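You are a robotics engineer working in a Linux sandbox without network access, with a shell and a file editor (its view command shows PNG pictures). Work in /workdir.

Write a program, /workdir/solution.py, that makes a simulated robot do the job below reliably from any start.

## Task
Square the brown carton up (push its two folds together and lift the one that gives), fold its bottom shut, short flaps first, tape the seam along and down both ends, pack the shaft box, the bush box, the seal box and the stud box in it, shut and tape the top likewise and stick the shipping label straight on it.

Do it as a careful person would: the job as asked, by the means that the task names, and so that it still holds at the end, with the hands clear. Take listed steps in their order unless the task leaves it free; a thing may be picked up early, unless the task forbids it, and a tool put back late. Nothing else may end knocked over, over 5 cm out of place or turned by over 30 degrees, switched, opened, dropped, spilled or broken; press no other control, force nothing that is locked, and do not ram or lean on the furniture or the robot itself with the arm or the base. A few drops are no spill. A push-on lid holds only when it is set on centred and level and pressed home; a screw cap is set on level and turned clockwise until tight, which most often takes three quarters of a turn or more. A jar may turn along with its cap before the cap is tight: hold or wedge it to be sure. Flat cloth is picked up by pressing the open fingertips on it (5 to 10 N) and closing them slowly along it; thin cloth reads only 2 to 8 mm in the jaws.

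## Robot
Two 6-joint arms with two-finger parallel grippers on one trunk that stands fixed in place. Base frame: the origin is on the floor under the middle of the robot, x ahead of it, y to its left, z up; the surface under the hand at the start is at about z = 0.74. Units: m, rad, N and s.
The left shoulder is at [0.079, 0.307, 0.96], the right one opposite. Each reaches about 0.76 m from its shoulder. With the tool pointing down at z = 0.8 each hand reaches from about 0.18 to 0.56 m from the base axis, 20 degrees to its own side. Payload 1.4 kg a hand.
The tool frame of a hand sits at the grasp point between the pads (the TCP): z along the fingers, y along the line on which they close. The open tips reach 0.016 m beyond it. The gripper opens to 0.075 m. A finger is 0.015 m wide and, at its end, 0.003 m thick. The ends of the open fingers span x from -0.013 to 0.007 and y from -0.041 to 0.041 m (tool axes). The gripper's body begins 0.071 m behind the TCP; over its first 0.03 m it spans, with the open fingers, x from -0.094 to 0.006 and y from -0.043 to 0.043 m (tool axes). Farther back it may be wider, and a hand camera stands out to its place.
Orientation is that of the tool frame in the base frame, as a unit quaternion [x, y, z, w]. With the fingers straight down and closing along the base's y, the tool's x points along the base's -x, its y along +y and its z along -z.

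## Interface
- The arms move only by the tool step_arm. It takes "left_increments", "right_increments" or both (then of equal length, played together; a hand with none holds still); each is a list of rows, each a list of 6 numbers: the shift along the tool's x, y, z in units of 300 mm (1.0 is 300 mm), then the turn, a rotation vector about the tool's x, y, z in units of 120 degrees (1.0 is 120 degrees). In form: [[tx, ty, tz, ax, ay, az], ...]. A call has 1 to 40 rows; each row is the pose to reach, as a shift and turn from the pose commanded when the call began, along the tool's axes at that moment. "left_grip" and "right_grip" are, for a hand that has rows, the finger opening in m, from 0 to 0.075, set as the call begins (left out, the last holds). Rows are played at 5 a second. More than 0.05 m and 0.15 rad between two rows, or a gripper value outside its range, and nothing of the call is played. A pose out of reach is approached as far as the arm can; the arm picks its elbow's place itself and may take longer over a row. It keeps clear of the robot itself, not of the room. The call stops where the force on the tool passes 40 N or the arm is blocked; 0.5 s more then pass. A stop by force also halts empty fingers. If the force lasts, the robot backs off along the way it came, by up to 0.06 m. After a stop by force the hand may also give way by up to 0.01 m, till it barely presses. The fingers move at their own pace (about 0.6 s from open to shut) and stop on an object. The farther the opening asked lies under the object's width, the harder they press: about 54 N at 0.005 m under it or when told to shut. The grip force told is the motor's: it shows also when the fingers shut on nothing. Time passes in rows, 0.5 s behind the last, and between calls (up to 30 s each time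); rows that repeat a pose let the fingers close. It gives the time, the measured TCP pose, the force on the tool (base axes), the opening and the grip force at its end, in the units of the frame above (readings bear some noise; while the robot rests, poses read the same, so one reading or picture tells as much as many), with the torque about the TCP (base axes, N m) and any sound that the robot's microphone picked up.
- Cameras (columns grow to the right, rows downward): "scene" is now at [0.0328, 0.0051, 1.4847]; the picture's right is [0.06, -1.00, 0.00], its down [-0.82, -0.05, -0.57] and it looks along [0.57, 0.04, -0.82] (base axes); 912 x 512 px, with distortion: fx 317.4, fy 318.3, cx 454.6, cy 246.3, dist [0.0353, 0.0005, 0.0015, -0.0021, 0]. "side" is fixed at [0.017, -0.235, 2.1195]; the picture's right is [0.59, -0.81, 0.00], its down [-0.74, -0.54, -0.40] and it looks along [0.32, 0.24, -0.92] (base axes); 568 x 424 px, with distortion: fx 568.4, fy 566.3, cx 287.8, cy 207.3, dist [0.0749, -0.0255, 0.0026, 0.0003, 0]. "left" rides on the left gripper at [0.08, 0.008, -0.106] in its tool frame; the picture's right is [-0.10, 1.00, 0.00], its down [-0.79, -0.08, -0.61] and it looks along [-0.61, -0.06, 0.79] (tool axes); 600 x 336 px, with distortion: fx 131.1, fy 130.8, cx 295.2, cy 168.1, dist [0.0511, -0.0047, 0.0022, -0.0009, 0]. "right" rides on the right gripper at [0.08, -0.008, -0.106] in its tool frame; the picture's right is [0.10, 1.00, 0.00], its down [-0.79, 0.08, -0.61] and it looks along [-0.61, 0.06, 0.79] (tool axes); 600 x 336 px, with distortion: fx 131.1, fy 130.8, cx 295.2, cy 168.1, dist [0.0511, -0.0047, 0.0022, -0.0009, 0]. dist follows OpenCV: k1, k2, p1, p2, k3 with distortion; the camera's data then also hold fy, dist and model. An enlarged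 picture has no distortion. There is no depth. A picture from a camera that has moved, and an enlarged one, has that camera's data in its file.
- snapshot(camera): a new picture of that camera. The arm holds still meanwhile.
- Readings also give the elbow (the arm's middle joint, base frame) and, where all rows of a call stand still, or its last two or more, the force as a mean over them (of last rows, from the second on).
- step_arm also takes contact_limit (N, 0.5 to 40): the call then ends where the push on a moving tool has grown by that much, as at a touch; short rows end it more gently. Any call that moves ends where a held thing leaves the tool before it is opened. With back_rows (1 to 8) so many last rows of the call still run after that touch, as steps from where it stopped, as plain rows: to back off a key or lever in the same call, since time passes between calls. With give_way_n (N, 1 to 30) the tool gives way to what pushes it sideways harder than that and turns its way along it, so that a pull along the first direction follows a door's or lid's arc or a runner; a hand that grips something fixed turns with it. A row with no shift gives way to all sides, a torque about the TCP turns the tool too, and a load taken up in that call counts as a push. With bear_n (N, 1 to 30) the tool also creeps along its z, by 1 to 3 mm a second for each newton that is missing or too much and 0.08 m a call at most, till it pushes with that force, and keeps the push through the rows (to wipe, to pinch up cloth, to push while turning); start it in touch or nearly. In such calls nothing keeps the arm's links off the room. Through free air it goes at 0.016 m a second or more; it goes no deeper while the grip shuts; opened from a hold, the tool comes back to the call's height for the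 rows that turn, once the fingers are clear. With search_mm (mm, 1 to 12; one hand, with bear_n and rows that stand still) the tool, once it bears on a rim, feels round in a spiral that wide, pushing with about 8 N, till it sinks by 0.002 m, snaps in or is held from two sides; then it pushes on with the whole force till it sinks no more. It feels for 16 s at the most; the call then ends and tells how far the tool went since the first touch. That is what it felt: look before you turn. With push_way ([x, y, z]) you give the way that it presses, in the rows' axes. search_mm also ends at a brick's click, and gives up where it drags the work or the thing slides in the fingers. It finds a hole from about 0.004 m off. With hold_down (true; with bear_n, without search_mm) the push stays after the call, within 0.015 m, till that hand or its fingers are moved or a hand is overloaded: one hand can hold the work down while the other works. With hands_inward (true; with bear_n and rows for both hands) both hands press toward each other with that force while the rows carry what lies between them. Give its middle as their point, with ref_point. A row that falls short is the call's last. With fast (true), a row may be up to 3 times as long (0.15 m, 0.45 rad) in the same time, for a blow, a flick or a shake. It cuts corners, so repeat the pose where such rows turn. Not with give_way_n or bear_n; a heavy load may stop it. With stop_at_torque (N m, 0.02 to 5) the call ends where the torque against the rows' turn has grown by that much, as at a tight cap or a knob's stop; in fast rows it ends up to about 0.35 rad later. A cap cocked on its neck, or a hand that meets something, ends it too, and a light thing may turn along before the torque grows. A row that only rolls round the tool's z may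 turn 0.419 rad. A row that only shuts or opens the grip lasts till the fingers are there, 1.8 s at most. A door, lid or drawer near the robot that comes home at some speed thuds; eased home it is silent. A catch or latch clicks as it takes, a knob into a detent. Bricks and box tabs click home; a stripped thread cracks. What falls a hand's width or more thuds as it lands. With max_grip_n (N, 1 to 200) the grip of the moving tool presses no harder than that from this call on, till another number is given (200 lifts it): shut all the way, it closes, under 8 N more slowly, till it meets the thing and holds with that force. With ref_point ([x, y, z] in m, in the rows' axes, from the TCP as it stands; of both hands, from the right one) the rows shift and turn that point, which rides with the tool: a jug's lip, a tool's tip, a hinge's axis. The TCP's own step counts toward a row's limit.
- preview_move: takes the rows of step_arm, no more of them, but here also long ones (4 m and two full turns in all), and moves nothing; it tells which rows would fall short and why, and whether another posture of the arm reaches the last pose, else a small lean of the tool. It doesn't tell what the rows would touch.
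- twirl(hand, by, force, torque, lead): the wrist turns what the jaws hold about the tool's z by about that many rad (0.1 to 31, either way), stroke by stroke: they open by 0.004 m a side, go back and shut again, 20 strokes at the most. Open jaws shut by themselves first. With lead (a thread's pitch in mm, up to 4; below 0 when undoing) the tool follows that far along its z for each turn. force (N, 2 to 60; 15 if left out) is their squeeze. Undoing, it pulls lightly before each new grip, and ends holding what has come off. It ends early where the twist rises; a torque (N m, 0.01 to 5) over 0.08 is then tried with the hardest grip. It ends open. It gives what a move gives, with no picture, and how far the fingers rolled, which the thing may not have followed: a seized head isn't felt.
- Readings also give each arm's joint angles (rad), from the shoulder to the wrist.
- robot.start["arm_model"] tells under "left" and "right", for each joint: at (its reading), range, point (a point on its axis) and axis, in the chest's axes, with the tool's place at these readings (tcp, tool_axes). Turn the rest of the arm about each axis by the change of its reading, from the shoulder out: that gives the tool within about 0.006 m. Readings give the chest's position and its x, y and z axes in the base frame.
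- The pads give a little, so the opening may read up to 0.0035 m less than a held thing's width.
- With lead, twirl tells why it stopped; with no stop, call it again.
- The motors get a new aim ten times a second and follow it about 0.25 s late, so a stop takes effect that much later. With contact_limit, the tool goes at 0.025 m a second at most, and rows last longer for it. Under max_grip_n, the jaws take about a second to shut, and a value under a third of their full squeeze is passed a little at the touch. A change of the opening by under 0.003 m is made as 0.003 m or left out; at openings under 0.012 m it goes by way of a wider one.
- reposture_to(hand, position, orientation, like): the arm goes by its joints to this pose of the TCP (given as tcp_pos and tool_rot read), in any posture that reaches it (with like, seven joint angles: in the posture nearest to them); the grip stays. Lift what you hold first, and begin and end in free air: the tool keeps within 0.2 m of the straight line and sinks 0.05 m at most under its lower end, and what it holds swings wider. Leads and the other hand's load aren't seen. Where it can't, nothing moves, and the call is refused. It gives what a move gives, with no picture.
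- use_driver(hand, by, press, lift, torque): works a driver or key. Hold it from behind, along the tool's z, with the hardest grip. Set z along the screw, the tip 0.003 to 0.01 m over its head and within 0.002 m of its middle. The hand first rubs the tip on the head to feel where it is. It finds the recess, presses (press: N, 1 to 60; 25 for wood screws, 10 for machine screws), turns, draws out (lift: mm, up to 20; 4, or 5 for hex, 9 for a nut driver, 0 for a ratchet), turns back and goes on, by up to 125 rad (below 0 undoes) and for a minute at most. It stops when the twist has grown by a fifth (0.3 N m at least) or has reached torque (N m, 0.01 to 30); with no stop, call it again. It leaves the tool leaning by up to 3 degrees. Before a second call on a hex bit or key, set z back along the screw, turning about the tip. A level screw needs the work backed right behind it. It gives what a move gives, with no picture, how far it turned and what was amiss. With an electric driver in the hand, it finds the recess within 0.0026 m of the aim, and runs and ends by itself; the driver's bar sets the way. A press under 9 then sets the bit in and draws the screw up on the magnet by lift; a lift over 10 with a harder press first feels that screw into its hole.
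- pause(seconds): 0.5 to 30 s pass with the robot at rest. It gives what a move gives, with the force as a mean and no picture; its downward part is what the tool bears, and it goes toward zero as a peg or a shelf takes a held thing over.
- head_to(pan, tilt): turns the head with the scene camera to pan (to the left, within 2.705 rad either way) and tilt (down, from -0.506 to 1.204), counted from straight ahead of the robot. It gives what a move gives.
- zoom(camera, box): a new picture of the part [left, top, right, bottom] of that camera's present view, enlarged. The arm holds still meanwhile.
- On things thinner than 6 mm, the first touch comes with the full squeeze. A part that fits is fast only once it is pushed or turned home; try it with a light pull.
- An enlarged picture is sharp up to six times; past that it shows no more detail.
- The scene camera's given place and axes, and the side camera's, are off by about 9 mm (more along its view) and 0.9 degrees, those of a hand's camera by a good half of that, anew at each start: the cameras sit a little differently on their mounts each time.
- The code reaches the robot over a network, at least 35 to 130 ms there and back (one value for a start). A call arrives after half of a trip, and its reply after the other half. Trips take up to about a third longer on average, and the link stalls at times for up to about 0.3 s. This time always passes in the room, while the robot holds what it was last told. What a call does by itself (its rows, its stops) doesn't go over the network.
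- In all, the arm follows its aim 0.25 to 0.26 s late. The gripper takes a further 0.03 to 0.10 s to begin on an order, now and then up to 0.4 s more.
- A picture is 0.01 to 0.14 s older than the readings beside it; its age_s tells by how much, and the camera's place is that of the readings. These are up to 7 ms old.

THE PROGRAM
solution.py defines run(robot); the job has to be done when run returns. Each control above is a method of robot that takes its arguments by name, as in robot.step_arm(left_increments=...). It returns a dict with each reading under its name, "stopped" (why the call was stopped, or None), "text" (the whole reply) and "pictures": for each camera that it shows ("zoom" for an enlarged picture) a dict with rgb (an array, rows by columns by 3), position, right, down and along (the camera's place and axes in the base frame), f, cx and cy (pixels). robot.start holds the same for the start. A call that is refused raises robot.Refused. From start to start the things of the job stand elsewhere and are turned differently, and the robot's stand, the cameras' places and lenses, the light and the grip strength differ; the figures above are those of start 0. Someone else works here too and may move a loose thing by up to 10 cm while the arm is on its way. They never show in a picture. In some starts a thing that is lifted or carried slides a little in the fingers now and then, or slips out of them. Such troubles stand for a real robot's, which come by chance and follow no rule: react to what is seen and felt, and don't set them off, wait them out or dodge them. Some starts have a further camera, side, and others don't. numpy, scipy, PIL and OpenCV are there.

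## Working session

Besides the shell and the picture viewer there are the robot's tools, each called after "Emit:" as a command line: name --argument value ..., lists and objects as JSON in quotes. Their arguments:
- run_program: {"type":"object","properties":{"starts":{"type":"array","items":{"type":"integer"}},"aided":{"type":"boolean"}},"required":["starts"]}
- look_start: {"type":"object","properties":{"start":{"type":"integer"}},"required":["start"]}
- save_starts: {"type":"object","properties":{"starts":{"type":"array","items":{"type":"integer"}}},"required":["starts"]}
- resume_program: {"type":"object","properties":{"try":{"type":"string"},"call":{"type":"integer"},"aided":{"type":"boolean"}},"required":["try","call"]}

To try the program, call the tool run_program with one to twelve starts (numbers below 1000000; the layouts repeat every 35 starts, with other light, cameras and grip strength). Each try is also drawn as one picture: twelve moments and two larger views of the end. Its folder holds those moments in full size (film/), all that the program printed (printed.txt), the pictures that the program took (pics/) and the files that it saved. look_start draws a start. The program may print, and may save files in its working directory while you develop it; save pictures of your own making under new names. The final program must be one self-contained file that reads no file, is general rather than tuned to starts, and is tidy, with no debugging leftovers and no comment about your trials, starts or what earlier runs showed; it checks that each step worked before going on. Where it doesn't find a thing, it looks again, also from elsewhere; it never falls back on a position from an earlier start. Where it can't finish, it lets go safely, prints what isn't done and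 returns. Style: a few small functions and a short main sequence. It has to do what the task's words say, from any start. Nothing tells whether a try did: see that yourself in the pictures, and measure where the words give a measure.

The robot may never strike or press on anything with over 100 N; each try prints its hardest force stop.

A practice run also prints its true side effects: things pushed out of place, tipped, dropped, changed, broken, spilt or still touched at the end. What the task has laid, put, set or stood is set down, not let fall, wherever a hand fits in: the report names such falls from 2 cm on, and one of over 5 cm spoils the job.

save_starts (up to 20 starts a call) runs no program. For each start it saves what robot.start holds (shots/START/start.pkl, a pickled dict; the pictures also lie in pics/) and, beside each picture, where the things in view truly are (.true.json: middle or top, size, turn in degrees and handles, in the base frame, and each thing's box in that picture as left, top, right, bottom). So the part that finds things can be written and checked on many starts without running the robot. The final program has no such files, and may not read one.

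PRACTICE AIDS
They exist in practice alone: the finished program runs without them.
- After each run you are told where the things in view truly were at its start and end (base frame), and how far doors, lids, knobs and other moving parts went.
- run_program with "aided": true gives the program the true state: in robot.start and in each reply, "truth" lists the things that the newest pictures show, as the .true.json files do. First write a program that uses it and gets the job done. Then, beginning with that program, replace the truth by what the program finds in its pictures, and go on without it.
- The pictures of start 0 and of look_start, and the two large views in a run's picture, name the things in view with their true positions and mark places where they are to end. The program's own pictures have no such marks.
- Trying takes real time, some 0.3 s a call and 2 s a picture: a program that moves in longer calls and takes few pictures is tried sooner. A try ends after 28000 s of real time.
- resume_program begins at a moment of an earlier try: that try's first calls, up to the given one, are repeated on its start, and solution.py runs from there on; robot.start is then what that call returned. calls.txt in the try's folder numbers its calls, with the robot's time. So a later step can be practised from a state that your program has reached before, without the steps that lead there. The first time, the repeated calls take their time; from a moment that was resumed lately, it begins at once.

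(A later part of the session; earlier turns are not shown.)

```bash
cd /workdir; cat src/a_kin.py src/b_rig.py
```

```text
"""Squares a flat carton, tapes its bottom, packs four boxes, tapes its top and labels it."""
import re

import cv2
import numpy as np
from scipy import ndimage
from scipy.optimize import least_squares
from scipy.spatial.transform import Rotation

# ---------------------------------------------------------------- geometry

X, Y, Z = np.eye(3)
TABLE = 0.74
HANDS = ('left', 'right')
SIGN = {'left': 1, 'right': -1}


class Trouble(Exception):
    """A step did not work."""


def unit(v):
    return np.asarray(v, float) / np.linalg.norm(v)


def turn(axis, degrees):
    return Rotation.from_rotvec(np.radians(degrees) * unit(axis)).as_matrix()


def pose(p=(0, 0, 0), R=np.eye(3)):
    T = np.eye(4)
    T[:3, :3], T[:3, 3] = R, p
    return T


def flat(x, y, yaw, z=TABLE):
    return pose([x, y, z], turn(Z, yaw))


def yaw_of(T):
    return np.degrees(np.arctan2(T[1, 0], T[0, 0]))


def wrap(degrees, period=360):
    return (degrees + period / 2) % period - period / 2


def put(T, points):
    return np.asarray(points, float) @ T[:3, :3].T + T[:3, 3]


def moved(T, shift):
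    return pose(T[:3, 3] + shift, T[:3, :3])


def backed(T, distance):
    return moved(T, -distance * T[:3, 2])


def axes(z, x):
    z = unit(z)
    x = unit(x - np.dot(x, z) * z)
    return np.column_stack([x, np.cross(z, x), z])


def aim(azimuth, lean=0, roll=0):
    """Tool pointing down, then leant toward the azimuth, with the camera on the other side."""
    return turn(Z, azimuth) @ turn(Y, -lean) @ axes(-Z, -X) @ turn(Z, roll)


def tip(p, R):
    """Tool pose with the fingertips at p."""
    return pose(np.asarray(p, float) - 0.016 * R[:, 2], R)


def tip_of(T):
    return put(T, 0.016 * Z)


def gap(A, B):
    return np.linalg.norm(A[:3, 3] - B[:3, 3]), Rotation.from_matrix(A[:3, :3].T @ B[:3, :3]).magnitude()


def between(A, B, s):
    step = Rotation.from_matrix(A[:3, :3].T @ B[:3, :3]).as_rotvec()
    return pose(A[:3, 3] + s * (B[:3, 3] - A[:3, 3]), A[:3, :3] @ Rotation.from_rotvec(s * step).as_matrix())


# ---------------------------------------------------------------- the arms

LOW = np.array([-1.9, -1.536, 0.44, -1.536, -1.536, -2.059])
HIGH = np.array([1.9, 2.059, 3.054, 1.536, 1.536, 2.059])
STIFFNESS = np.array([80., 80, 80, 10, 10, 10])
UPPER, FORE, CRANK, WRIST, PALM = 0.264, 0.2522, 0.2402, 0.0739, np.array([0.044, 0, 0.1664])


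def shoulder(hand):
    return np.array([0.06, 0.3 * SIGN[hand], 0.96])


def joints(hand, T):
    """Joint angles for a tool pose; out of reach, those of the stretched arm."""
    p = put(T, -PALM) - shoulder(hand)
    yaw = np.arctan2(p[1], p[0])
    x, _, z = (turn(Z, -np.degrees(yaw)) @ T[:3, :3]).T
    pitch = (np.arctan2(z[0], z[2]) + 0.5) % (2 * np.pi) - 0.5
    r, h = np.hypot(p[0], p[1]) - 0.02 - WRIST * np.sin(pitch), p[2] - WRIST * np.cos(pitch)
    c = np.clip((r * r + h * h - UPPER ** 2 - FORE ** 2) / (2 * UPPER * FORE), -1, 1)
    lift = np.arctan2(r, h) - np.arctan2(FORE * np.sqrt(1 - c * c), UPPER + FORE * c)
    elbow = np.arccos(c) + CRANK
    x0 = np.array([np.cos(pitch), 0, -np.sin(pitch)])
    roll = np.arctan2(np.cross(x0, x) @ z, x0 @ x)
    return np.array([yaw, lift, elbow, pitch - lift - elbow, np.arcsin(np.clip(z[1], -1, 1)), roll])


def margin(hand, poses):
    """Least distance of the joints from their limits over these poses."""
    q = np.array([joints(hand, T) for T in np.reshape(poses, (-1, 4, 4))])
    return min((q - LOW).min(), (HIGH - q).min())


def chain(hand, q):
    """Shoulder, elbow and both wrist points, and the tool pose, for rows of joint angles."""
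    yaw, lift, elbow, pitch, swing, roll = np.atleast_2d(q).T
    out = np.column_stack([np.cos(yaw), np.sin(yaw), 0 * yaw])
    points = [shoulder(hand) + 0.02 * out]
    for length, a in ((UPPER, lift), (FORE, lift + elbow - CRANK), (WRIST, lift + elbow + pitch)):
        points.append(points[-1] + length * (np.sin(a)[:, None] * out + np.cos(a)[:, None] * Z))
    R = (Rotation.from_euler('ZYX', np.column_stack([yaw, lift + elbow + pitch, -swing]))
         * Rotation.from_rotvec(roll[:, None] * Z)).as_matrix()
    T = np.tile(np.eye(4), (len(yaw), 1, 1))
    T[:, :3, :3], T[:, :3, 3] = R, points[-1] + R @ PALM
    return np.stack(points, 1), T


def tool(hand, q):
    return chain(hand, q)[1][0]


def jacobian(hand, q, point):
    T = chain(hand, np.vstack([q, q + 1e-5 * np.eye(6)]))[1]
    places = (T @ np.linalg.inv(T[0]) @ np.r_[point, 1])[:, :3]
    return (places[1:] - places[0]).T / 1e-5


def lead_for(hand, T, force, point=None):
    """How far the commands of the soft joints must lead for the hand to push with this force."""
    return jacobian(hand, joints(hand, T), tip_of(T) if point is None else point).T @ force / STIFFNESS


def force_of(hand, T, lead, point=None):
    weight = np.array([1, 1, 1, 3, 3, 3.])
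    J = jacobian(hand, joints(hand, T), tip_of(T) if point is None else point)
    return np.linalg.lstsq(J.T * weight[:, None], STIFFNESS * lead * weight, rcond=None)[0]


def leading(hand, T, lead):
    """The command that is ahead of T by this lead, but not so far that the arm counts as blocked."""
    q = joints(hand, T)
    return tool(hand, q + lead * min(1, 0.115 / (gap(tool(hand, q + lead), T)[0] + 1e-9)))


def pushing(hand, T, force):
    """The command under which the hand stands at T and pushes with this force."""
    return leading(hand, T, lead_for(hand, T, force))


# ---------------------------------------------------------------- keeping clear

def rod(a, b, radius, count):
    """Balls (x, y, z, radius) in a row."""
    return np.c_[np.linspace(a, b, count), np.full(count, radius)]


def hand_balls(opening):
    balls = [rod([x, -0.027, -0.084], [x, 0.027, -0.084], 0.017, 3) for x in (-0.01, -0.044, -0.078)]
    balls += [rod([-0.044, 0, -0.12], [-0.044, 0, -0.15], 0.032, 2), rod([0.02, 0, -0.113], [0.06, 0, -0.118], 0.009, 3),
              rod([0.09, 0, -0.122], [0.09, 0, -0.122], 0.019, 1)]
    for side in (1, -1):
        near, far = side * (opening / 2 + 0.002), side * (opening / 2 + 0.011)
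        balls += [rod([0, near, 0.011], [-0.002, far, -0.06], 0.005, 6),
                  rod([-0.004, near, 0.011], [-0.079, far, -0.063], 0.005, 7)]
    return np.vstack(balls)


def arm_balls(hand, q, riding):
    """Balls of the arm and of all that rides with its tool, for rows of joint angles."""
    points, T = chain(hand, q)
    parts = []
    for link, radius, shares in ((0, 0.045, (0.4, 0.6, 0.8, 1)), (1, 0.04, (0.15, 0.3, 0.45, 0.6, 0.75, 0.9)), (2, 0.038, (0, 0.5, 1))):
        for s in shares:
            parts.append(np.c_[points[:, link] + s * (points[:, link + 1] - points[:, link]), np.full(len(T), radius)])
    carried = np.einsum('nij,bj->nbi', T[:, :3, :3], riding[:, :3]) + T[:, None, :3, 3]
    radii = np.broadcast_to(riding[:, 3:], carried.shape[:2] + (1,))
    return np.concatenate([np.stack(parts, 1), np.concatenate([carried, radii], 2)], 1)


def block(T, low, high):
    """An obstacle that spans from low to high in the frame T."""
    return T @ pose(np.add(low, high) / 2), np.subtract(high, low) / 2


def clearance(balls, blocks, others=None):
    """Least free distance of each row of balls."""
    least = np.full(len(balls), 1.0)
    for T, half in blocks:
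        d = np.abs((balls[..., :3] - T[:3, 3]) @ T[:3, :3]) - half
        d = np.linalg.norm(np.maximum(d, 0), axis=-1) + np.minimum(d.max(-1), 0) - balls[..., 3]
        least = np.minimum(least, d.min(1))
    if others is not None:
        a, b = balls[..., :3], others[:, :3]
        d = np.sqrt(np.abs((a * a).sum(-1)[..., None] + (b * b).sum(-1) - 2 * a @ b.T))
        least = np.minimum(least, (d - balls[..., 3:] - others[:, 3]).min((1, 2)))
    return least


BODY = [block(pose(), [-0.07, -0.41, 0.8], [0.16, 0.41, 0.89]), block(pose(), [-0.07, -0.04, 0.8], [0.01, 0.04, 1.5])]
LEVER = np.array([0.45, 0.45, 0.35, 0.25, 0.2, 0.12])


def route(start, goal, clear, room=0.03):
    """Joint angles to pass from start to goal; clear tells the free distance for rows of them."""
    ends = np.array([start, goal])
    at_ends = clear(ends) - 0.002

    def length(a, b):
        return np.linalg.norm((a - b) * LEVER, axis=-1)

    def free(a, b):
        q = np.linspace(a, b, int(length(a, b) / 0.012) + 2)
        return (clear(q) >= np.minimum(room, (at_ends + 0.1 * length(q[:, None], ends)).min(1))).all()

    if free(start, goal):
        return [goal]
    chance = np.random.default_rng(0)
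    trees = [[[start]], [[goal]]]
    for n in range(1500):
        mine, other = trees[n % 2], trees[1 - n % 2]
        spread = chance.choice([0.03, 0.07, 0.15])
        q = np.clip(chance.choice(ends + np.outer([1, -1], goal - start) * chance.random() ** 2 / 2)
                    + chance.normal(0, spread, 6) / LEVER / 1.5, LOW + 0.08, HIGH - 0.08)
        branch = min(mine, key=lambda b: length(b[-1], q))
        if not free(branch[-1], q):
            continue
        mine.append(branch + [q])
        facing = min(other, key=lambda b: length(b[-1], q))
        if free(q, facing[-1]):
            return shortened((mine[-1] + facing[::-1])[::1 - 2 * (n % 2)], free)[1:]
    raise Trouble('the arm found no free way')


def shortened(path, free):
    for _ in range(3):
        path = [path[0]] + [q for a, b in zip(path, path[1:]) for q in np.linspace(a, b, 4)[1:]]
        kept, i = [path[0]], 0
        while i < len(path) - 1:
            i = next((k for k in range(len(path) - 1, i + 1, -1) if free(path[i], path[k])), i + 1)
            kept.append(path[i])
        path = kept[::-1]
    return path[::-1]


# ---------------------------------------------------------------- moving

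NOTHING = np.zeros((0, 4))


def increments(steps):
    return np.c_[steps[:, :3, 3] / 0.3, Rotation.from_matrix(steps[:, :3, :3]).as_rotvec() / np.radians(120)].tolist()


class Rig:
    """The robot, with what it was last told and what is known of the room."""

    def __init__(self, robot):
        self.robot, self.now = robot, dict(robot.start)
        self.told = {hand: self.at(hand) for hand in HANDS}
        self.lead = {hand: np.zeros(6) for hand in HANDS}
        self.load = {hand: NOTHING for hand in HANDS}
        self.blocks, self.places, self.heard = {}, {}, ''
        self.mount, self.adrift = np.eye(4), set(HANDS)

    def call(self, name, **arguments):
        reply = getattr(self.robot, name)(**arguments)
        self.now.update(reply)
        self.heard += str(reply.get('heard') or '')
        return reply

    def at(self, hand):
        return pose(self.now[hand + '_tcp_pos'], Rotation.from_quat(self.now[hand + '_tool_rot']).as_matrix())

    def opening(self, hand):
        return self.now[hand + '_opening']

    def force(self, hand, point=None):
        """The hand's push, reckoned from how far it lags behind its command."""
        return force_of(hand, self.at(hand), joints(hand, self.told[hand]) - joints(hand, self.at(hand)), point)

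    def play(self, rows, grip=None, **options):
        """Runs the hands through their rows of poses; False if they were stopped."""
        count = max(map(len, rows.values()))
        for first in range(0, count, 40):
            arguments = dict(options)
            for hand, poses in rows.items():
                poses = (poses + poses[-1:] * count)[first:min(count, first + 40)]
                arguments[hand + '_increments'] = increments(np.linalg.inv(self.told[hand]) @ np.array(poses))
                if first == 0 and hand in (grip or {}):
                    arguments[hand + '_grip'] = float(grip[hand])
                self.told[hand] = poses[-1]
            reply = self.call('step_arm', **arguments)
            if reply['stopped'] or any('out of reach' in key for key in reply):
                self.told.update({hand: self.at(hand) for hand in rows})
                self.adrift = set(HANDS)
                row = re.search(r'row (\d+)', reply['stopped'] or '')
                self.rest = {hand: (poses + poses[-1:] * count)[first + int(row[1]) - 1 if row else count - 1:count] for hand, poses in rows.items()}
                return False
        return True

    def insist(self, goals, step):
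        """A move that goes on where a stop has cut it short, as card that slips along the fingers does."""
        return self.move(goals, step) or any(self.move(self.rest, 1.5 * step) for _ in range(3))

    def move(self, goals, step=0.025, grip=None, wait=0, **options):
        """Straight moves through the poses that goals gives for each hand, the hands in step."""
        goals = {hand: [self.told[hand]] + list(np.reshape(poses, (-1, 4, 4))) for hand, poses in goals.items()}
        rows = {hand: [] for hand in goals}
        for legs in zip(*(zip(poses, poses[1:]) for poses in goals.values())):
            count = int(max(max(d / step, a / min(0.12, 6 * step)) for d, a in (gap(*leg) for leg in legs))) + 1
            for hand, leg in zip(goals, legs):
                rows[hand] += [between(*leg, (i + 1) / count) for i in range(count)]
        return self.play({hand: poses + poses[-1:] * wait for hand, poses in rows.items()}, grip, **options)

    def shift(self, step=0.02, **shifts):
        """Moves hands from where they truly are, which ends any push."""
        for hand in shifts:
            self.lead[hand] = np.zeros(6)
        self.move({hand: [self.at(hand), moved(self.at(hand), shift)] for hand, shift in shifts.items()}, step)

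    def grip(self, hand, opening, force=200):
        self.play({hand: [self.told[hand]] * (3 if force == 200 else 7)}, {hand: opening}, max_grip_n=force)
        return self.opening(hand)

    def level(self, hand, T):
        """The pose T at the height of what the hand bears on."""
        return moved(T, np.clip(tip_of(self.at(hand))[2] - tip_of(T)[2], -0.02, 0.02) * Z)

    def track(self, goals, cap=8, tries=1, step=0.02, grip=None, push=None):
        """Goes through the poses with the commands leading by the push and by the arms' lag, up to cap newtons more."""
        for poses in zip(*(np.reshape(poses, (-1, 4, 4)) for poses in goals.values())):
            aims = dict(zip(goals, poses))
            for _ in range(tries):
                self.move({hand: leading(hand, T, self.lead[hand] + lead_for(hand, T, (push or {}).get(hand, 0 * Z))) for hand, T in aims.items()}, step, grip)
                for hand, T in aims.items():
                    lead = self.lead[hand] + joints(hand, T) - joints(hand, self.at(hand))
                    self.lead[hand] = lead * min(1, cap / (np.linalg.norm(force_of(hand, T, lead)) + 1e-9))
                if max(gap(self.at(hand), T)[0] for hand, T in aims.items()) < 0.003:
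                    break

    def riding(self, hand, opening=None):
        return np.vstack([hand_balls(self.opening(hand) if opening is None else opening), self.load[hand]])

    def obstacles(self, ignore=()):
        return BODY + [b for name, blocks in self.blocks.items() if name not in ignore for b in blocks]

    def rate(self, hand, poses, ignore=(), opening=0.0, load=NOTHING):
        """Least room to spare over these poses, in m; a tenth of a radian in a joint counts as 0.01."""
        q = np.array([joints(hand, T) for T in np.reshape(poses, (-1, 4, 4))])
        spare = 0.1 * min((q - LOW).min(), (HIGH - q).min())
        if spare < -0.012:
            return spare
        riding = np.vstack([hand_balls(opening), load])
        return min(spare, clearance(arm_balls(hand, q, riding), self.obstacles(ignore)).min())

    def anchor(self, hand):
        """Tells the hand where it is, since its command is not known exactly after a stop."""
        T = self.at(hand)
        try:
            self.call('reposture_to', hand=hand, position=T[:3, 3].tolist(), orientation=Rotation.from_matrix(T[:3, :3]).as_quat().tolist(),
                      like=list(self.now[hand + '_joint angles']))
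        except self.robot.Refused as refusal:
            log('refused', refusal)
            return
        self.told[hand] = T
        self.adrift.discard(hand)

    def allows(self, hand, T):
        """Whether the robot itself lets the hand come to this pose from ahead and above."""
        steps = np.linalg.inv(self.told[hand]) @ np.array([moved(T, [0.1, 0, 0.1]), moved(T, [0.04, 0, 0.04]), T])
        return "robot's body" not in self.robot.preview_move(**{hand + '_increments': increments(steps)})['text']

    def travel(self, hand, goal, opening=None, step=0.04):
        """Goes round everything to the goal."""
        if margin(hand, goal) < -0.21:
            raise Trouble('a place is out of reach')
        other = HANDS[hand == 'left']
        others = arm_balls(other, joints(other, self.at(other)), self.riding(other))[0]
        riding, self.lead[hand] = np.vstack([self.riding(hand), self.riding(hand, opening)]), np.zeros(6)
        for extra in (0, 0.02, 0.04):
            if hand in self.adrift:
                self.anchor(hand)
            blocks = self.obstacles() + [(T, half + extra) for T, half in BODY]
            q, rows = joints(hand, self.told[hand]), []
            for via in route(q, np.clip(joints(hand, goal), LOW + 0.03, HIGH - 0.03), lambda q: clearance(arm_balls(hand, q, riding), blocks, others)):
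                probe = chain(hand, np.linspace(q, via, 21))[1]
                count = int(20 * max(max(d / step, a / 0.13) for d, a in map(gap, probe, probe[1:]))) + 1
                rows += list(chain(hand, np.linspace(q, via, count + 1)[1:])[1]) + [probe[-1]]
                q = via
            if self.play({hand: rows}, None if opening is None else {hand: opening}) or gap(self.at(hand), goal)[0] < 0.015:
                return
        raise Trouble('an arm was stopped on its way')

    def retire(self, *hands):
        """Takes the hands out of the camera's way."""
        for hand in hands or HANDS:
            T = pose([0.2, 0.63 * SIGN[hand], 1.0], aim(55 * SIGN[hand], 8))
            if gap(self.at(hand), T)[0] > 0.03:
                self.travel(hand, T)


def best(options, score, least=0.002, what='room'):
    """The option with the highest score."""
    top, choice = max(((score(option), option) for option in options), key=lambda pair: pair[0], default=(-1, None))
    if top < least:
        raise Trouble(f'there is no {what}')
    return choice
```

```bash
cd /workdir; cat src/c_things.py src/d_see.py dev/debug.py dev/aid.py
```

```text
# ---------------------------------------------------------------- the things

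# The carton's frame lies on the table under the middle of its walls, x across it and y along its seam.
LENGTH, WIDTH, DEPTH, FLAP = 0.122, 0.087, 0.0505, 0.086   # half sizes of the walls, and a flap's length
CREASE = {'bottom': FLAP + 2 * DEPTH, 'top': 2 * DEPTH + 0.002}   # height of the long creases with that end up
BOXES = {'shaft box': (0.096, 0.052, 0.05), 'bush box': (0.072, 0.046, 0.034),
         'seal box': (0.056, 0.05, 0.026), 'stud box': (0.084, 0.032, 0.028)}
SHAPES = {name: [([-a / 2, -b / 2, 0], [a / 2, b / 2, c])] for name, (a, b, c) in BOXES.items()}
SHAPES.update({
    'gun': [([-0.154, -0.03, 0.01], [-0.02, -0.004, 0.048]), ([-0.02, -0.05, 0], [0.096, 0.063, 0.058]),
            ([0.09, -0.064, 0], [0.154, -0.015, 0.058])],
    'feeder': [([-0.085, -0.062, 0], [0.062, 0.062, 0.077])],
    'flat': [([-0.137, -0.292, 0], [0.137, 0.122, 0.014])],
    'lying': [([-0.137, -0.125, 0], [0.137, 0.125, 0.178])]})
for end, height in CREASE.items():
    walls = ([-0.09, -0.125, 0], [0.09, 0.125, height + 0.003])
    SHAPES[end + ' shut'] = [walls]
    SHAPES[end + ' ajar'] = [(walls[0], [0.09, 0.125, height + 0.06])]
    SHAPES[end + ' open'] = [([-0.09, -0.125, 0], [0.09, 0.125, height + FLAP])]

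# The gun's frame lies under its middle as it rests on its side, x from the handle toward the roller.
ROLLER, HANDLE = np.array([0.141, -0.05, 0.029]), np.array([-0.05, -0.0168, 0.025])
GUN_BALLS = np.vstack([rod([-0.14, -0.0168, 0.029], [-0.03, -0.0168, 0.029], 0.018, 6),
                       rod([0.141, -0.05, 0.013], [0.141, -0.05, 0.045], 0.0125, 3),
                       rod([0.08, -0.03, 0.013], [0.125, -0.04, 0.013], 0.012, 3)]
                      + [rod([0.04 + 0.033 * np.cos(a), 0.0075 + 0.033 * np.sin(a), 0.024],
                             [0.04 + 0.033 * np.cos(a), 0.0075 + 0.033 * np.sin(a), 0.035], 0.024, 2)
                         for a in np.arange(8) * np.pi / 4])


def balls_of(name, T=np.eye(4)):
    """Balls that fill the gun or a box, whose frame is T."""
    if name == 'gun':
        balls = GUN_BALLS
    else:
        a, b, c = BOXES[name]
        balls = np.vstack([rod([0.012 - a / 2, y, z], [a / 2 - 0.012, y, z], 0.013, 4)
                           for y in (0.012 - b / 2, b / 2 - 0.012) for z in (0.013, c - 0.012)])
    return np.c_[put(T, balls[:, :3]), balls[:, 3]]


def note(rig, name, T, shape=None):
    """Keeps where a thing is, for the arms to go round it."""
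    rig.places[name] = T
    rig.blocks[name] = [block(T, *corners) for corners in SHAPES[shape or name]]
    return T


# ---------------------------------------------------------------- seeing

class View:
    """A picture with its camera."""

    def __init__(self, picture, error=np.eye(4)):
        self.rgb = np.asarray(picture['rgb'])
        self.eye = pose(picture['position'], np.column_stack([picture[k] for k in ('right', 'down', 'along')])) @ error
        self.focus = np.array([picture['f'], picture.get('fy', picture['f'])])
        self.middle = np.array([picture['cx'], picture['cy']])
        self.lens = np.array(picture.get('dist', np.zeros(5)), float)

    def pixels(self, points):
        d = (np.asarray(points, float) - self.eye[:3, 3]) @ self.eye[:3, :3]
        x, y = d[..., 0] / d[..., 2], d[..., 1] / d[..., 2]
        k1, k2, p1, p2, k3 = self.lens
        r = x * x + y * y
        s = 1 + r * (k1 + r * (k2 + r * k3))
        bent = np.stack([x * s + 2 * p1 * x * y + p2 * (r + 2 * x * x), y * s + p1 * (r + 2 * y * y) + 2 * p2 * x * y], -1)
        return self.middle + self.focus * bent

    def plan(self, z, step=0.002, corner=(0.1, -0.85), size=(0.95, 1.7)):
        """The picture laid on a level plane, and where each of its pixels lies."""
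        xs, ys = (np.arange(c, c + s, step) for c, s in zip(corner, size))
        points = np.stack([*np.meshgrid(xs, ys, indexing='ij'), np.full((len(xs), len(ys)), z)], -1)
        uv = self.pixels(points).astype(np.float32)
        return cv2.remap(self.rgb, uv[..., 0], uv[..., 1], cv2.INTER_LINEAR), points[..., :2]


def look(rig, point=None, radius=None):
    """A new head picture, enlarged round the point if one is given."""
    if point is None:
        rig.wide = rig.call('snapshot', camera='scene')['pictures']['scene']
        return View(rig.wide, rig.mount)
    wide = View(rig.wide, rig.mount)
    height, width = wide.rgb.shape[:2]
    half = min(height / 2, wide.focus[1] * radius / np.linalg.norm(point - wide.eye[:3, 3])) * np.array([width / height, 1])
    middle = np.clip(wide.pixels(point), half, [width, height] - half)
    box = [int(round(v)) for v in (*(middle - half), *(middle + half))]
    return View(rig.call('zoom', camera='scene', box=box)['pictures']['zoom'], rig.mount)


def colours(rgb):
    """Hue in degrees, saturation and brightness."""
    return np.moveaxis(cv2.cvtColor(cv2.GaussianBlur(rgb, (0, 0), 0.8).astype(np.float32) / 255, cv2.COLOR_RGB2HSV), -1, 0)


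def patches(mask, least=1):
    """The connected parts of a mask, the largest first."""
    labels, _ = ndimage.label(mask)
    sizes = np.bincount(labels.ravel())
    return [labels == i for i in np.argsort(-sizes) if i and sizes[i] >= least]


def find_table(rig, view):
    """The table's edges and the leaflet that stands on it."""
    rgb, places = view.plan(TABLE, 0.004)
    hue, saturation, value = colours(rgb)
    wood = ndimage.binary_opening((abs(hue - 40) < 22) & (saturation > 0.25), iterations=2)
    top = places[patches(wood)[0]]
    near = np.percentile(top[:, 0], 0.3) + 0.012
    right, left = np.percentile(top[top[:, 0] < near + 0.4, 1], [0.2, 99.8])
    rig.table = block(pose(), [near, right, -2], [near + 0.7, left, 0])
    rig.blocks['table'] = [block(pose(), [near - 0.02, right, 0.6], [1.2, left, TABLE])]
    pale = (saturation < 0.5 * np.median(saturation[wood])) & (value > np.median(value[wood])) & (places[..., 0] > near + 0.35)
    sheet = places[patches(ndimage.binary_opening(ndimage.binary_closing(pale, iterations=2), iterations=2))[0]]
    foot = np.percentile(sheet[:, 0], 1)
    right, left = np.percentile(sheet[sheet[:, 0] < foot + 0.06, 1], [1, 99])
    rig.blocks['leaflet'] = [block(pose([foot - 0.005, 0, TABLE], turn(Y, 12)), [0, right - 0.01, 0], [0.12, left + 0.01, 0.29])]
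    log('table', near, rig.table[0][1, 3] + rig.table[1][1] * np.array([-1, 1]), 'leaflet', foot, right, left)


# ---- development only
import pickle, time, traceback
from PIL import Image
np.set_printoptions(precision=3, suppress=True, linewidth=200)
T0 = time.time()
def log(*a): print(*a, file=open('o.txt', 'a'))
def shot(rig, name, camera='scene'):
    Image.fromarray(rig.call('snapshot', camera=camera)['pictures'][camera]['rgb']).save(name + '.png')
_call = Rig.call
def call(self, name, **k):
    self.n = getattr(self, 'n', 0) + 1; r = _call(self, name, **k)
    short = [v for a, v in r.items() if 'out of reach' in a]
    if r.get('stopped') or short: log('  STOP', self.n, str(r['stopped'])[:100], [x[:100] for x in short])
    return r
Rig.call = call
def run(robot):
    global STEPS
    rig = Rig(robot); states = {}
    if 'choose' in globals(): STEPS = choose(rig) or STEPS
    if FROM:
        states = {k: v for k, v in pickle.load(open(f'/workdir/runs/{FROM}/steps.pk', 'rb')).items() if k <= FIRST}
        state = pickle.loads(states[FIRST]); state['now'].update(rig.now); rig.__dict__.update(state)
    def keep(i):
        states[i] = pickle.dumps({**{k: v for k, v in rig.__dict__.items() if k != 'robot'}, 'now': {k: v for k, v in rig.now.items() if k not in ('pictures', 'text')}})
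        pickle.dump(states, open('steps.pk', 'wb'))
    for i, (name, step) in list(enumerate(STEPS))[FIRST:LAST + 1]:
        keep(i); log(f'== {i} {name}: call {getattr(rig, "n", 0)} t {rig.now["time"]:.0f} cpu {time.process_time():.0f} real {time.time() - T0:.0f}')
        try: step(rig)
        except Exception:
            log(traceback.format_exc()[-900:]); shot(rig, 'fail'); return
    keep(i + 1); log(f'== {i + 1} end: call {rig.n} t {rig.now["time"]:.0f} real {time.time() - T0:.0f}')
    if 'extra' in globals(): extra(rig)
IDS = {0: (0.715, 0.474), 1: (0.628, 0.256), 2: (0.681, 0.296), 3: (0.618, 0.419), 4: (0.514, 0.372), 5: (0.657, 0.217), 6: (0.479, 0.432), 7: (0.678, 0.203), 8: (0.653, 0.43), 9: (0.573, 0.331), 10: (0.731, 0.395), 11: (0.6, 0.187), 12: (0.474, 0.52), 13: (0.656, 0.513), 14: (0.576, 0.382), 15: (0.595, 0.473), 16: (0.575, 0.201), 17: (0.651, 0.368), 18: (0.563, 0.183), 19: (0.605, 0.214), 20: (0.662, 0.332), 21: (0.704, 0.321), 22: (0.412, 0.265), 23: (0.738, 0.358), 24: (0.559, 0.278), 25: (0.53, 0.38), 26: (0.72, 0.479), 27: (0.393, 0.534), 28: (0.616, 0.397), 29: (0.576, 0.41), 30: (0.654, 0.459), 31: (0.648, 0.315), 32: (0.541, 0.229), 33: (0.555, 0.318), 34: (0.573, 0.582)}
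def layout(rig):
    c = truth(rig)['shaft box']['centre'][:2]; return min(IDS, key=lambda s: np.hypot(*np.subtract(IDS[s], c)))


# ---- aided perception
def truth(rig, snap=True, at=None, radius=0.2):
    seen = rig.__dict__.setdefault('seen', {})
    t = {x['name'].replace('brown carton ', ''): x for x in rig.now.get('truth', [])}
    if any('wall' in k for k in t):
        for k in [k for k in seen if 'wall' in k]: del seen[k]
    seen.update(t)
    return seen
_plain = Rig.call
def _keeping(self, name, **k):
    truth(self); r = _plain(self, name, **k); truth(self); return r
Rig.call = _keeping
def true_tube(t):
    est = []
    for k in ('left wall', 'right wall', 'back wall'):
        if k not in t: continue
        x = t[k]; c = np.array(x['centre']); a = unit(x['axis']); d = c - x['pivot']; d = unit(d - (d @ a) * a)
        if k == 'back wall': s = 180 - x['now']; l = d; w = turn(a, s - 180) @ l; c = c - 0.087 * w
        else: s = x['now']; w = d if k == 'right wall' else -d; l = turn(a, 180 - s) @ w; c = c + 0.122 * l * (1 if k == 'right wall' else -1)
        est.append(np.r_[c, a, l, w, s])
    if not est: return None
    e = np.mean(est, 0); return dict(c=e[:3], a=unit(e[3:6]), l=unit(e[6:9]), w=unit(e[9:12]), s=e[12])
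def need(rig, test, at=None, radius=0.2):
    for n in range(2):
        t = truth(rig, True, at, radius)
        if test(t): return t
        rig.retire()
    raise Trouble('not seen')
def true_pose(x): return flat(*x['centre'][:2], x['yaw'], x['foot_top_z'][0])
def survey(rig):
    rig.blocks['table'] = [block(pose(), [0.15, -1, 0.6], [1.2, 1, 0.82])]
    truth(rig, False); rig.retire()
    for pan, tilt in ((0.7, 1.2), (-0.7, 1.2), (0, 0.65), (0, 1.2), (0, 1.05)):
        rig.call('head_to', pan=pan, tilt=tilt); look(rig); keep_case(rig, f'head {pan} {tilt}', rig.wide)
        if (pan, tilt) == (0, 1.2):
            for k, p in enumerate(([0.16, 0.41], [0.16, -0.41], [-0.03, 0], [-0.07, 0.41], [-0.07, -0.41])): case(rig, f'plate{k}', np.r_[p, 0.89], 0.09)
    find_table(rig, View(rig.now['pictures']['scene']))
    t = rig.seen
    lb = t['shipping label']; F = flat(*lb['centre'][:2], lb['yaw'] + 90) @ pose([0.026, 0, 0]); note(rig, 'feeder', F); find_label(rig)
    rig.places['gun home'] = find_gun(rig); find_carton(rig, 'flat')
    for name in BOXES: find_box(rig, name)
def find_gun(rig):
    t = truth(rig, True, rig.places['gun'][:3, 3] if 'gun' in rig.places else rig.seen['red tape gun']['centre'], 0.08)
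    case(rig, 'gun', t['red tape gun']['centre'], 0.18); log('gun', t['red tape gun']['centre'], t['red tape gun']['yaw'], t['red tape gun']['tilt'])
    return note(rig, 'gun', true_pose(t['red tape gun'])) if 'red tape gun' in t else rig.places['gun']
def find_box(rig, name):
    t = truth(rig, True, rig.places[name][:3, 3] if name in rig.places else rig.seen[name]['centre'], 0.1)
    if name in t:
        log(name, t[name]['centre'], t[name]['yaw'], t[name]['tilt'])
        if np.linalg.norm(np.subtract(t[name]['centre'], rig.__dict__.setdefault('boxed', {}).get(name, 0))) > 0.004: case(rig, name, t[name]['centre'], 0.13); rig.boxed[name] = t[name]['centre']
    return note(rig, name, true_pose(t[name])) if name in t else rig.places[name]
def flaps(t): return ' '.join(f"{''.join(w[0] for w in k.split())}={x['now']:.0f}" for k, x in sorted(t.items()) if 'now' in x and abs(x['now']) > 2)
def find_carton(rig, shape):
    t = need(rig, true_tube, rig.places['carton'][:3, 3] + 0.07 * Z if 'carton' in rig.places else None); f = true_tube(t); yaw = np.degrees(np.arctan2(-f['l'][0], f['l'][1]))
    C = flat(*f['c'][:2], yaw)
    if shape == 'flat': C = C @ pose([0, 0.087, 0])
    case(rig, shape, C[:3, 3] + 0.08 * Z, 0.25)
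    log('carton', shape, C[:2, 3], round(f['c'][2], 3), round(yaw, 1), flaps(t))
    end = shape.split()[0]; upright = abs(f['a'][2]) > 0.97
    if shape != 'flat' and (abs(f['s'] - 90) > 14 or upright != (shape != 'lying')): raise Trouble('carton in a wrong state')
    if end in CREASE:
        a = find_flaps(rig, C, end)
        if abs(f['c'][2] - TABLE - CREASE[end] + DEPTH) > 0.012: raise Trouble('carton at a wrong height')
        if min(a['far'], a['near']) < {'open': -20, 'ajar': 30, 'shut': 80}[shape.split()[1]]: raise Trouble('flaps wrong')
    return note(rig, 'carton', C, shape)
def find_flaps(rig, C, end):
    t = truth(rig); out = {}
    for k, x in t.items():
        if k.endswith(end + ' flap'):
            p = put(np.linalg.inv(C), x['pivot'])
            if p[2] > 0.05: out[('left' if p[1] > 0 else 'right') if k[0] in 'lr' else ('far' if p[0] > 0 else 'near')] = x['now']
    return {k: out.get(k, 0) for k in ('left', 'right', 'far', 'near')}
def find_packed(rig, C, name):
    case(rig, 'packed', put(C, 0.05 * Z), 0.2); t = truth(rig)
    for n in BOXES: log('  in', n, put(np.linalg.inv(C), t[n]['centre']), round(wrap(t[n]['yaw'] - yaw_of(C), 180)), t[n]['tilt'])
def find_shear(rig, C):
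    f = true_tube(truth(rig))
    if f and f['s'] > 35 and inspect.stack(0)[1].function == 'square_up': case(rig, 'shear', f['c'], 0.25)
    return round(f['s'], 1) if f else -1
def true_gun(rig):
    G = rig.at('right') @ np.linalg.inv(TAPING_GRASP)
    x = truth(rig, True, put(G, ROLLER), 0.1).get('red tape gun')
    if not x: return None
    c = put(G, [0, 0, 0.029]); h = put(G, [-0.0935, -0.0168, 0.029])
    R = Rotation.align_vectors([np.subtract(x['handles'][0], x['centre']), G[:3, 2]], [h - c, G[:3, 2]], weights=[100, 0.001])[0].as_matrix()
    return np.array(x['centre']) + R @ (put(G, ROLLER) - c), put(G, ROLLER)
def find_roller(rig, guess):
    case(rig, 'roller', guess, 0.11); p = true_gun(rig)[0]; ray = unit(p - rig.wide['position'])
    return axes(ray, Z).T[:2], p
def turn_report(rig, stage):
    f = true_tube(truth(rig)); C, p, a = stage
    return f and (put(np.linalg.inv(C), f['c']), round(f['s']), 'axis', C[:3, :3].T @ f['a'], [put(np.linalg.inv(C), tip_of(rig.at(h))) - p for h in HANDS])
def tape_shot(rig, C, end): case(rig, 'taped', put(C, CREASE[end] * Z), 0.17)
def roller_report(rig, C, end):
    g = true_gun(rig); t = truth(rig, False); f = true_tube(t)
    if g is None: return ''
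    mm = lambda p: ((put(np.linalg.inv(C), p) - (CREASE[end] + 0.0035) * Z) * 1000).round().astype(int).tolist()
    return f"true {mm(g[0])} read {mm(g[1])} box {mm(f['c'])[:2] if f else ''}"
def case(rig, name, point, radius):
    look(rig, np.asarray(point, float), radius)
    keep_case(rig, name, rig.now['pictures']['zoom'])
def keep_case(rig, name, picture):
    with open('cases.pk', 'ab') as f: pickle.dump((name, rig.n, picture, dict(rig.seen), {h: (rig.at(h), rig.opening(h)) for h in HANDS}), f)
def find_label(rig):
    x = truth(rig)['shipping label']; case(rig, 'feeder', x['centre'], 0.12); rig.places['label'] = flat(*x['centre'][:2], x['yaw'] + 90, 0.815); return rig.places['label']
def find_held_label(rig, P):
    case(rig, 'label', P[:3, 3], 0.13); x = truth(rig)['shipping label']; log('label', x['centre'], x['yaw'], x['tilt'], x['foot_top_z']); return flat(*x['centre'][:2], x['yaw'] + 90, P[2, 3])

import inspect
SNAP = {'slide_box', 'bend', 'Stroke', 'roll', 'hold_down', 'pack', 'take_label', 'press_label'}
_traced = Rig.call
def _trace(self, name, **k):
    r = _traced(self, name, **k)
    if name not in ('step_arm', 'pause'): return r
    who = [f.function for f in inspect.stack(0)[1:12] if f.function not in ('call', 'play', 'move', '<lambda>', '<genexpr>', 'run', '<module>')]
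    t = {x['name'].replace('brown carton ', ''): x for x in r.get('truth', [])}; f = true_tube(t) or true_tube(self.seen)
    C = flat(*f['c'][:2], np.degrees(np.arctan2(-f['l'][0], f['l'][1]))) if f else pose()
    mm = lambda p: np.round(np.asarray(p) * 1000).astype(int).tolist()
    hands = ' '.join(f"{h[0].upper()}{mm(put(np.linalg.inv(C), tip_of(self.at(h))))}F{np.round(C[:3, :3].T @ self.force(h)).astype(int).tolist()}o{1000 * self.opening(h):.0f}" for h in HANDS if h + '_increments' in k or name == 'pause')
    things = ' '.join(f"{n[:4]}{mm(t[n]['centre'])}/{t[n]['yaw']:.0f}/{t[n]['tilt']}" for n in (*BOXES, 'shipping label', 'red tape gun') if n in t and np.linalg.norm(np.subtract(t[n]['centre'], self.__dict__.setdefault('was', {}).get(n, 0))) > 0.0015 and not self.was.update({n: t[n]['centre']}))
    print(self.n, f"{r['time']:.0f}", '<'.join(who[:3]), f"C{mm(f['c']) if f else ''}/{yaw_of(C):.0f}/{np.degrees(np.arccos(min(1, abs(f['a'][2])))) if f else 0:.0f}", flaps({a: b for a, b in t.items() if a[:2] != 'le' or 'flap' in a if a[:7] != 'right w'}), hands, things, r.get('heard') or '', (r['stopped'] or '')[:70], file=open('t.txt', 'a'))
    if SNAP & set(who[:3]) and 'travel' not in who and self.n - getattr(self, 'snapped', 0) > 2:
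        hand = 'right' if 'roll' in who or 'take_label' in who else 'left'
        point = tip_of(self.at(hand)) if {'slide_box', 'take_label', 'press_label'} & set(who) else put(C, [0, 0, f['c'][2] - TABLE + 0.05])
        keep = self.now.get('truth'); case(self, 'snap', point, 0.2); self.snapped = self.n
    return r
Rig.call = _trace
```

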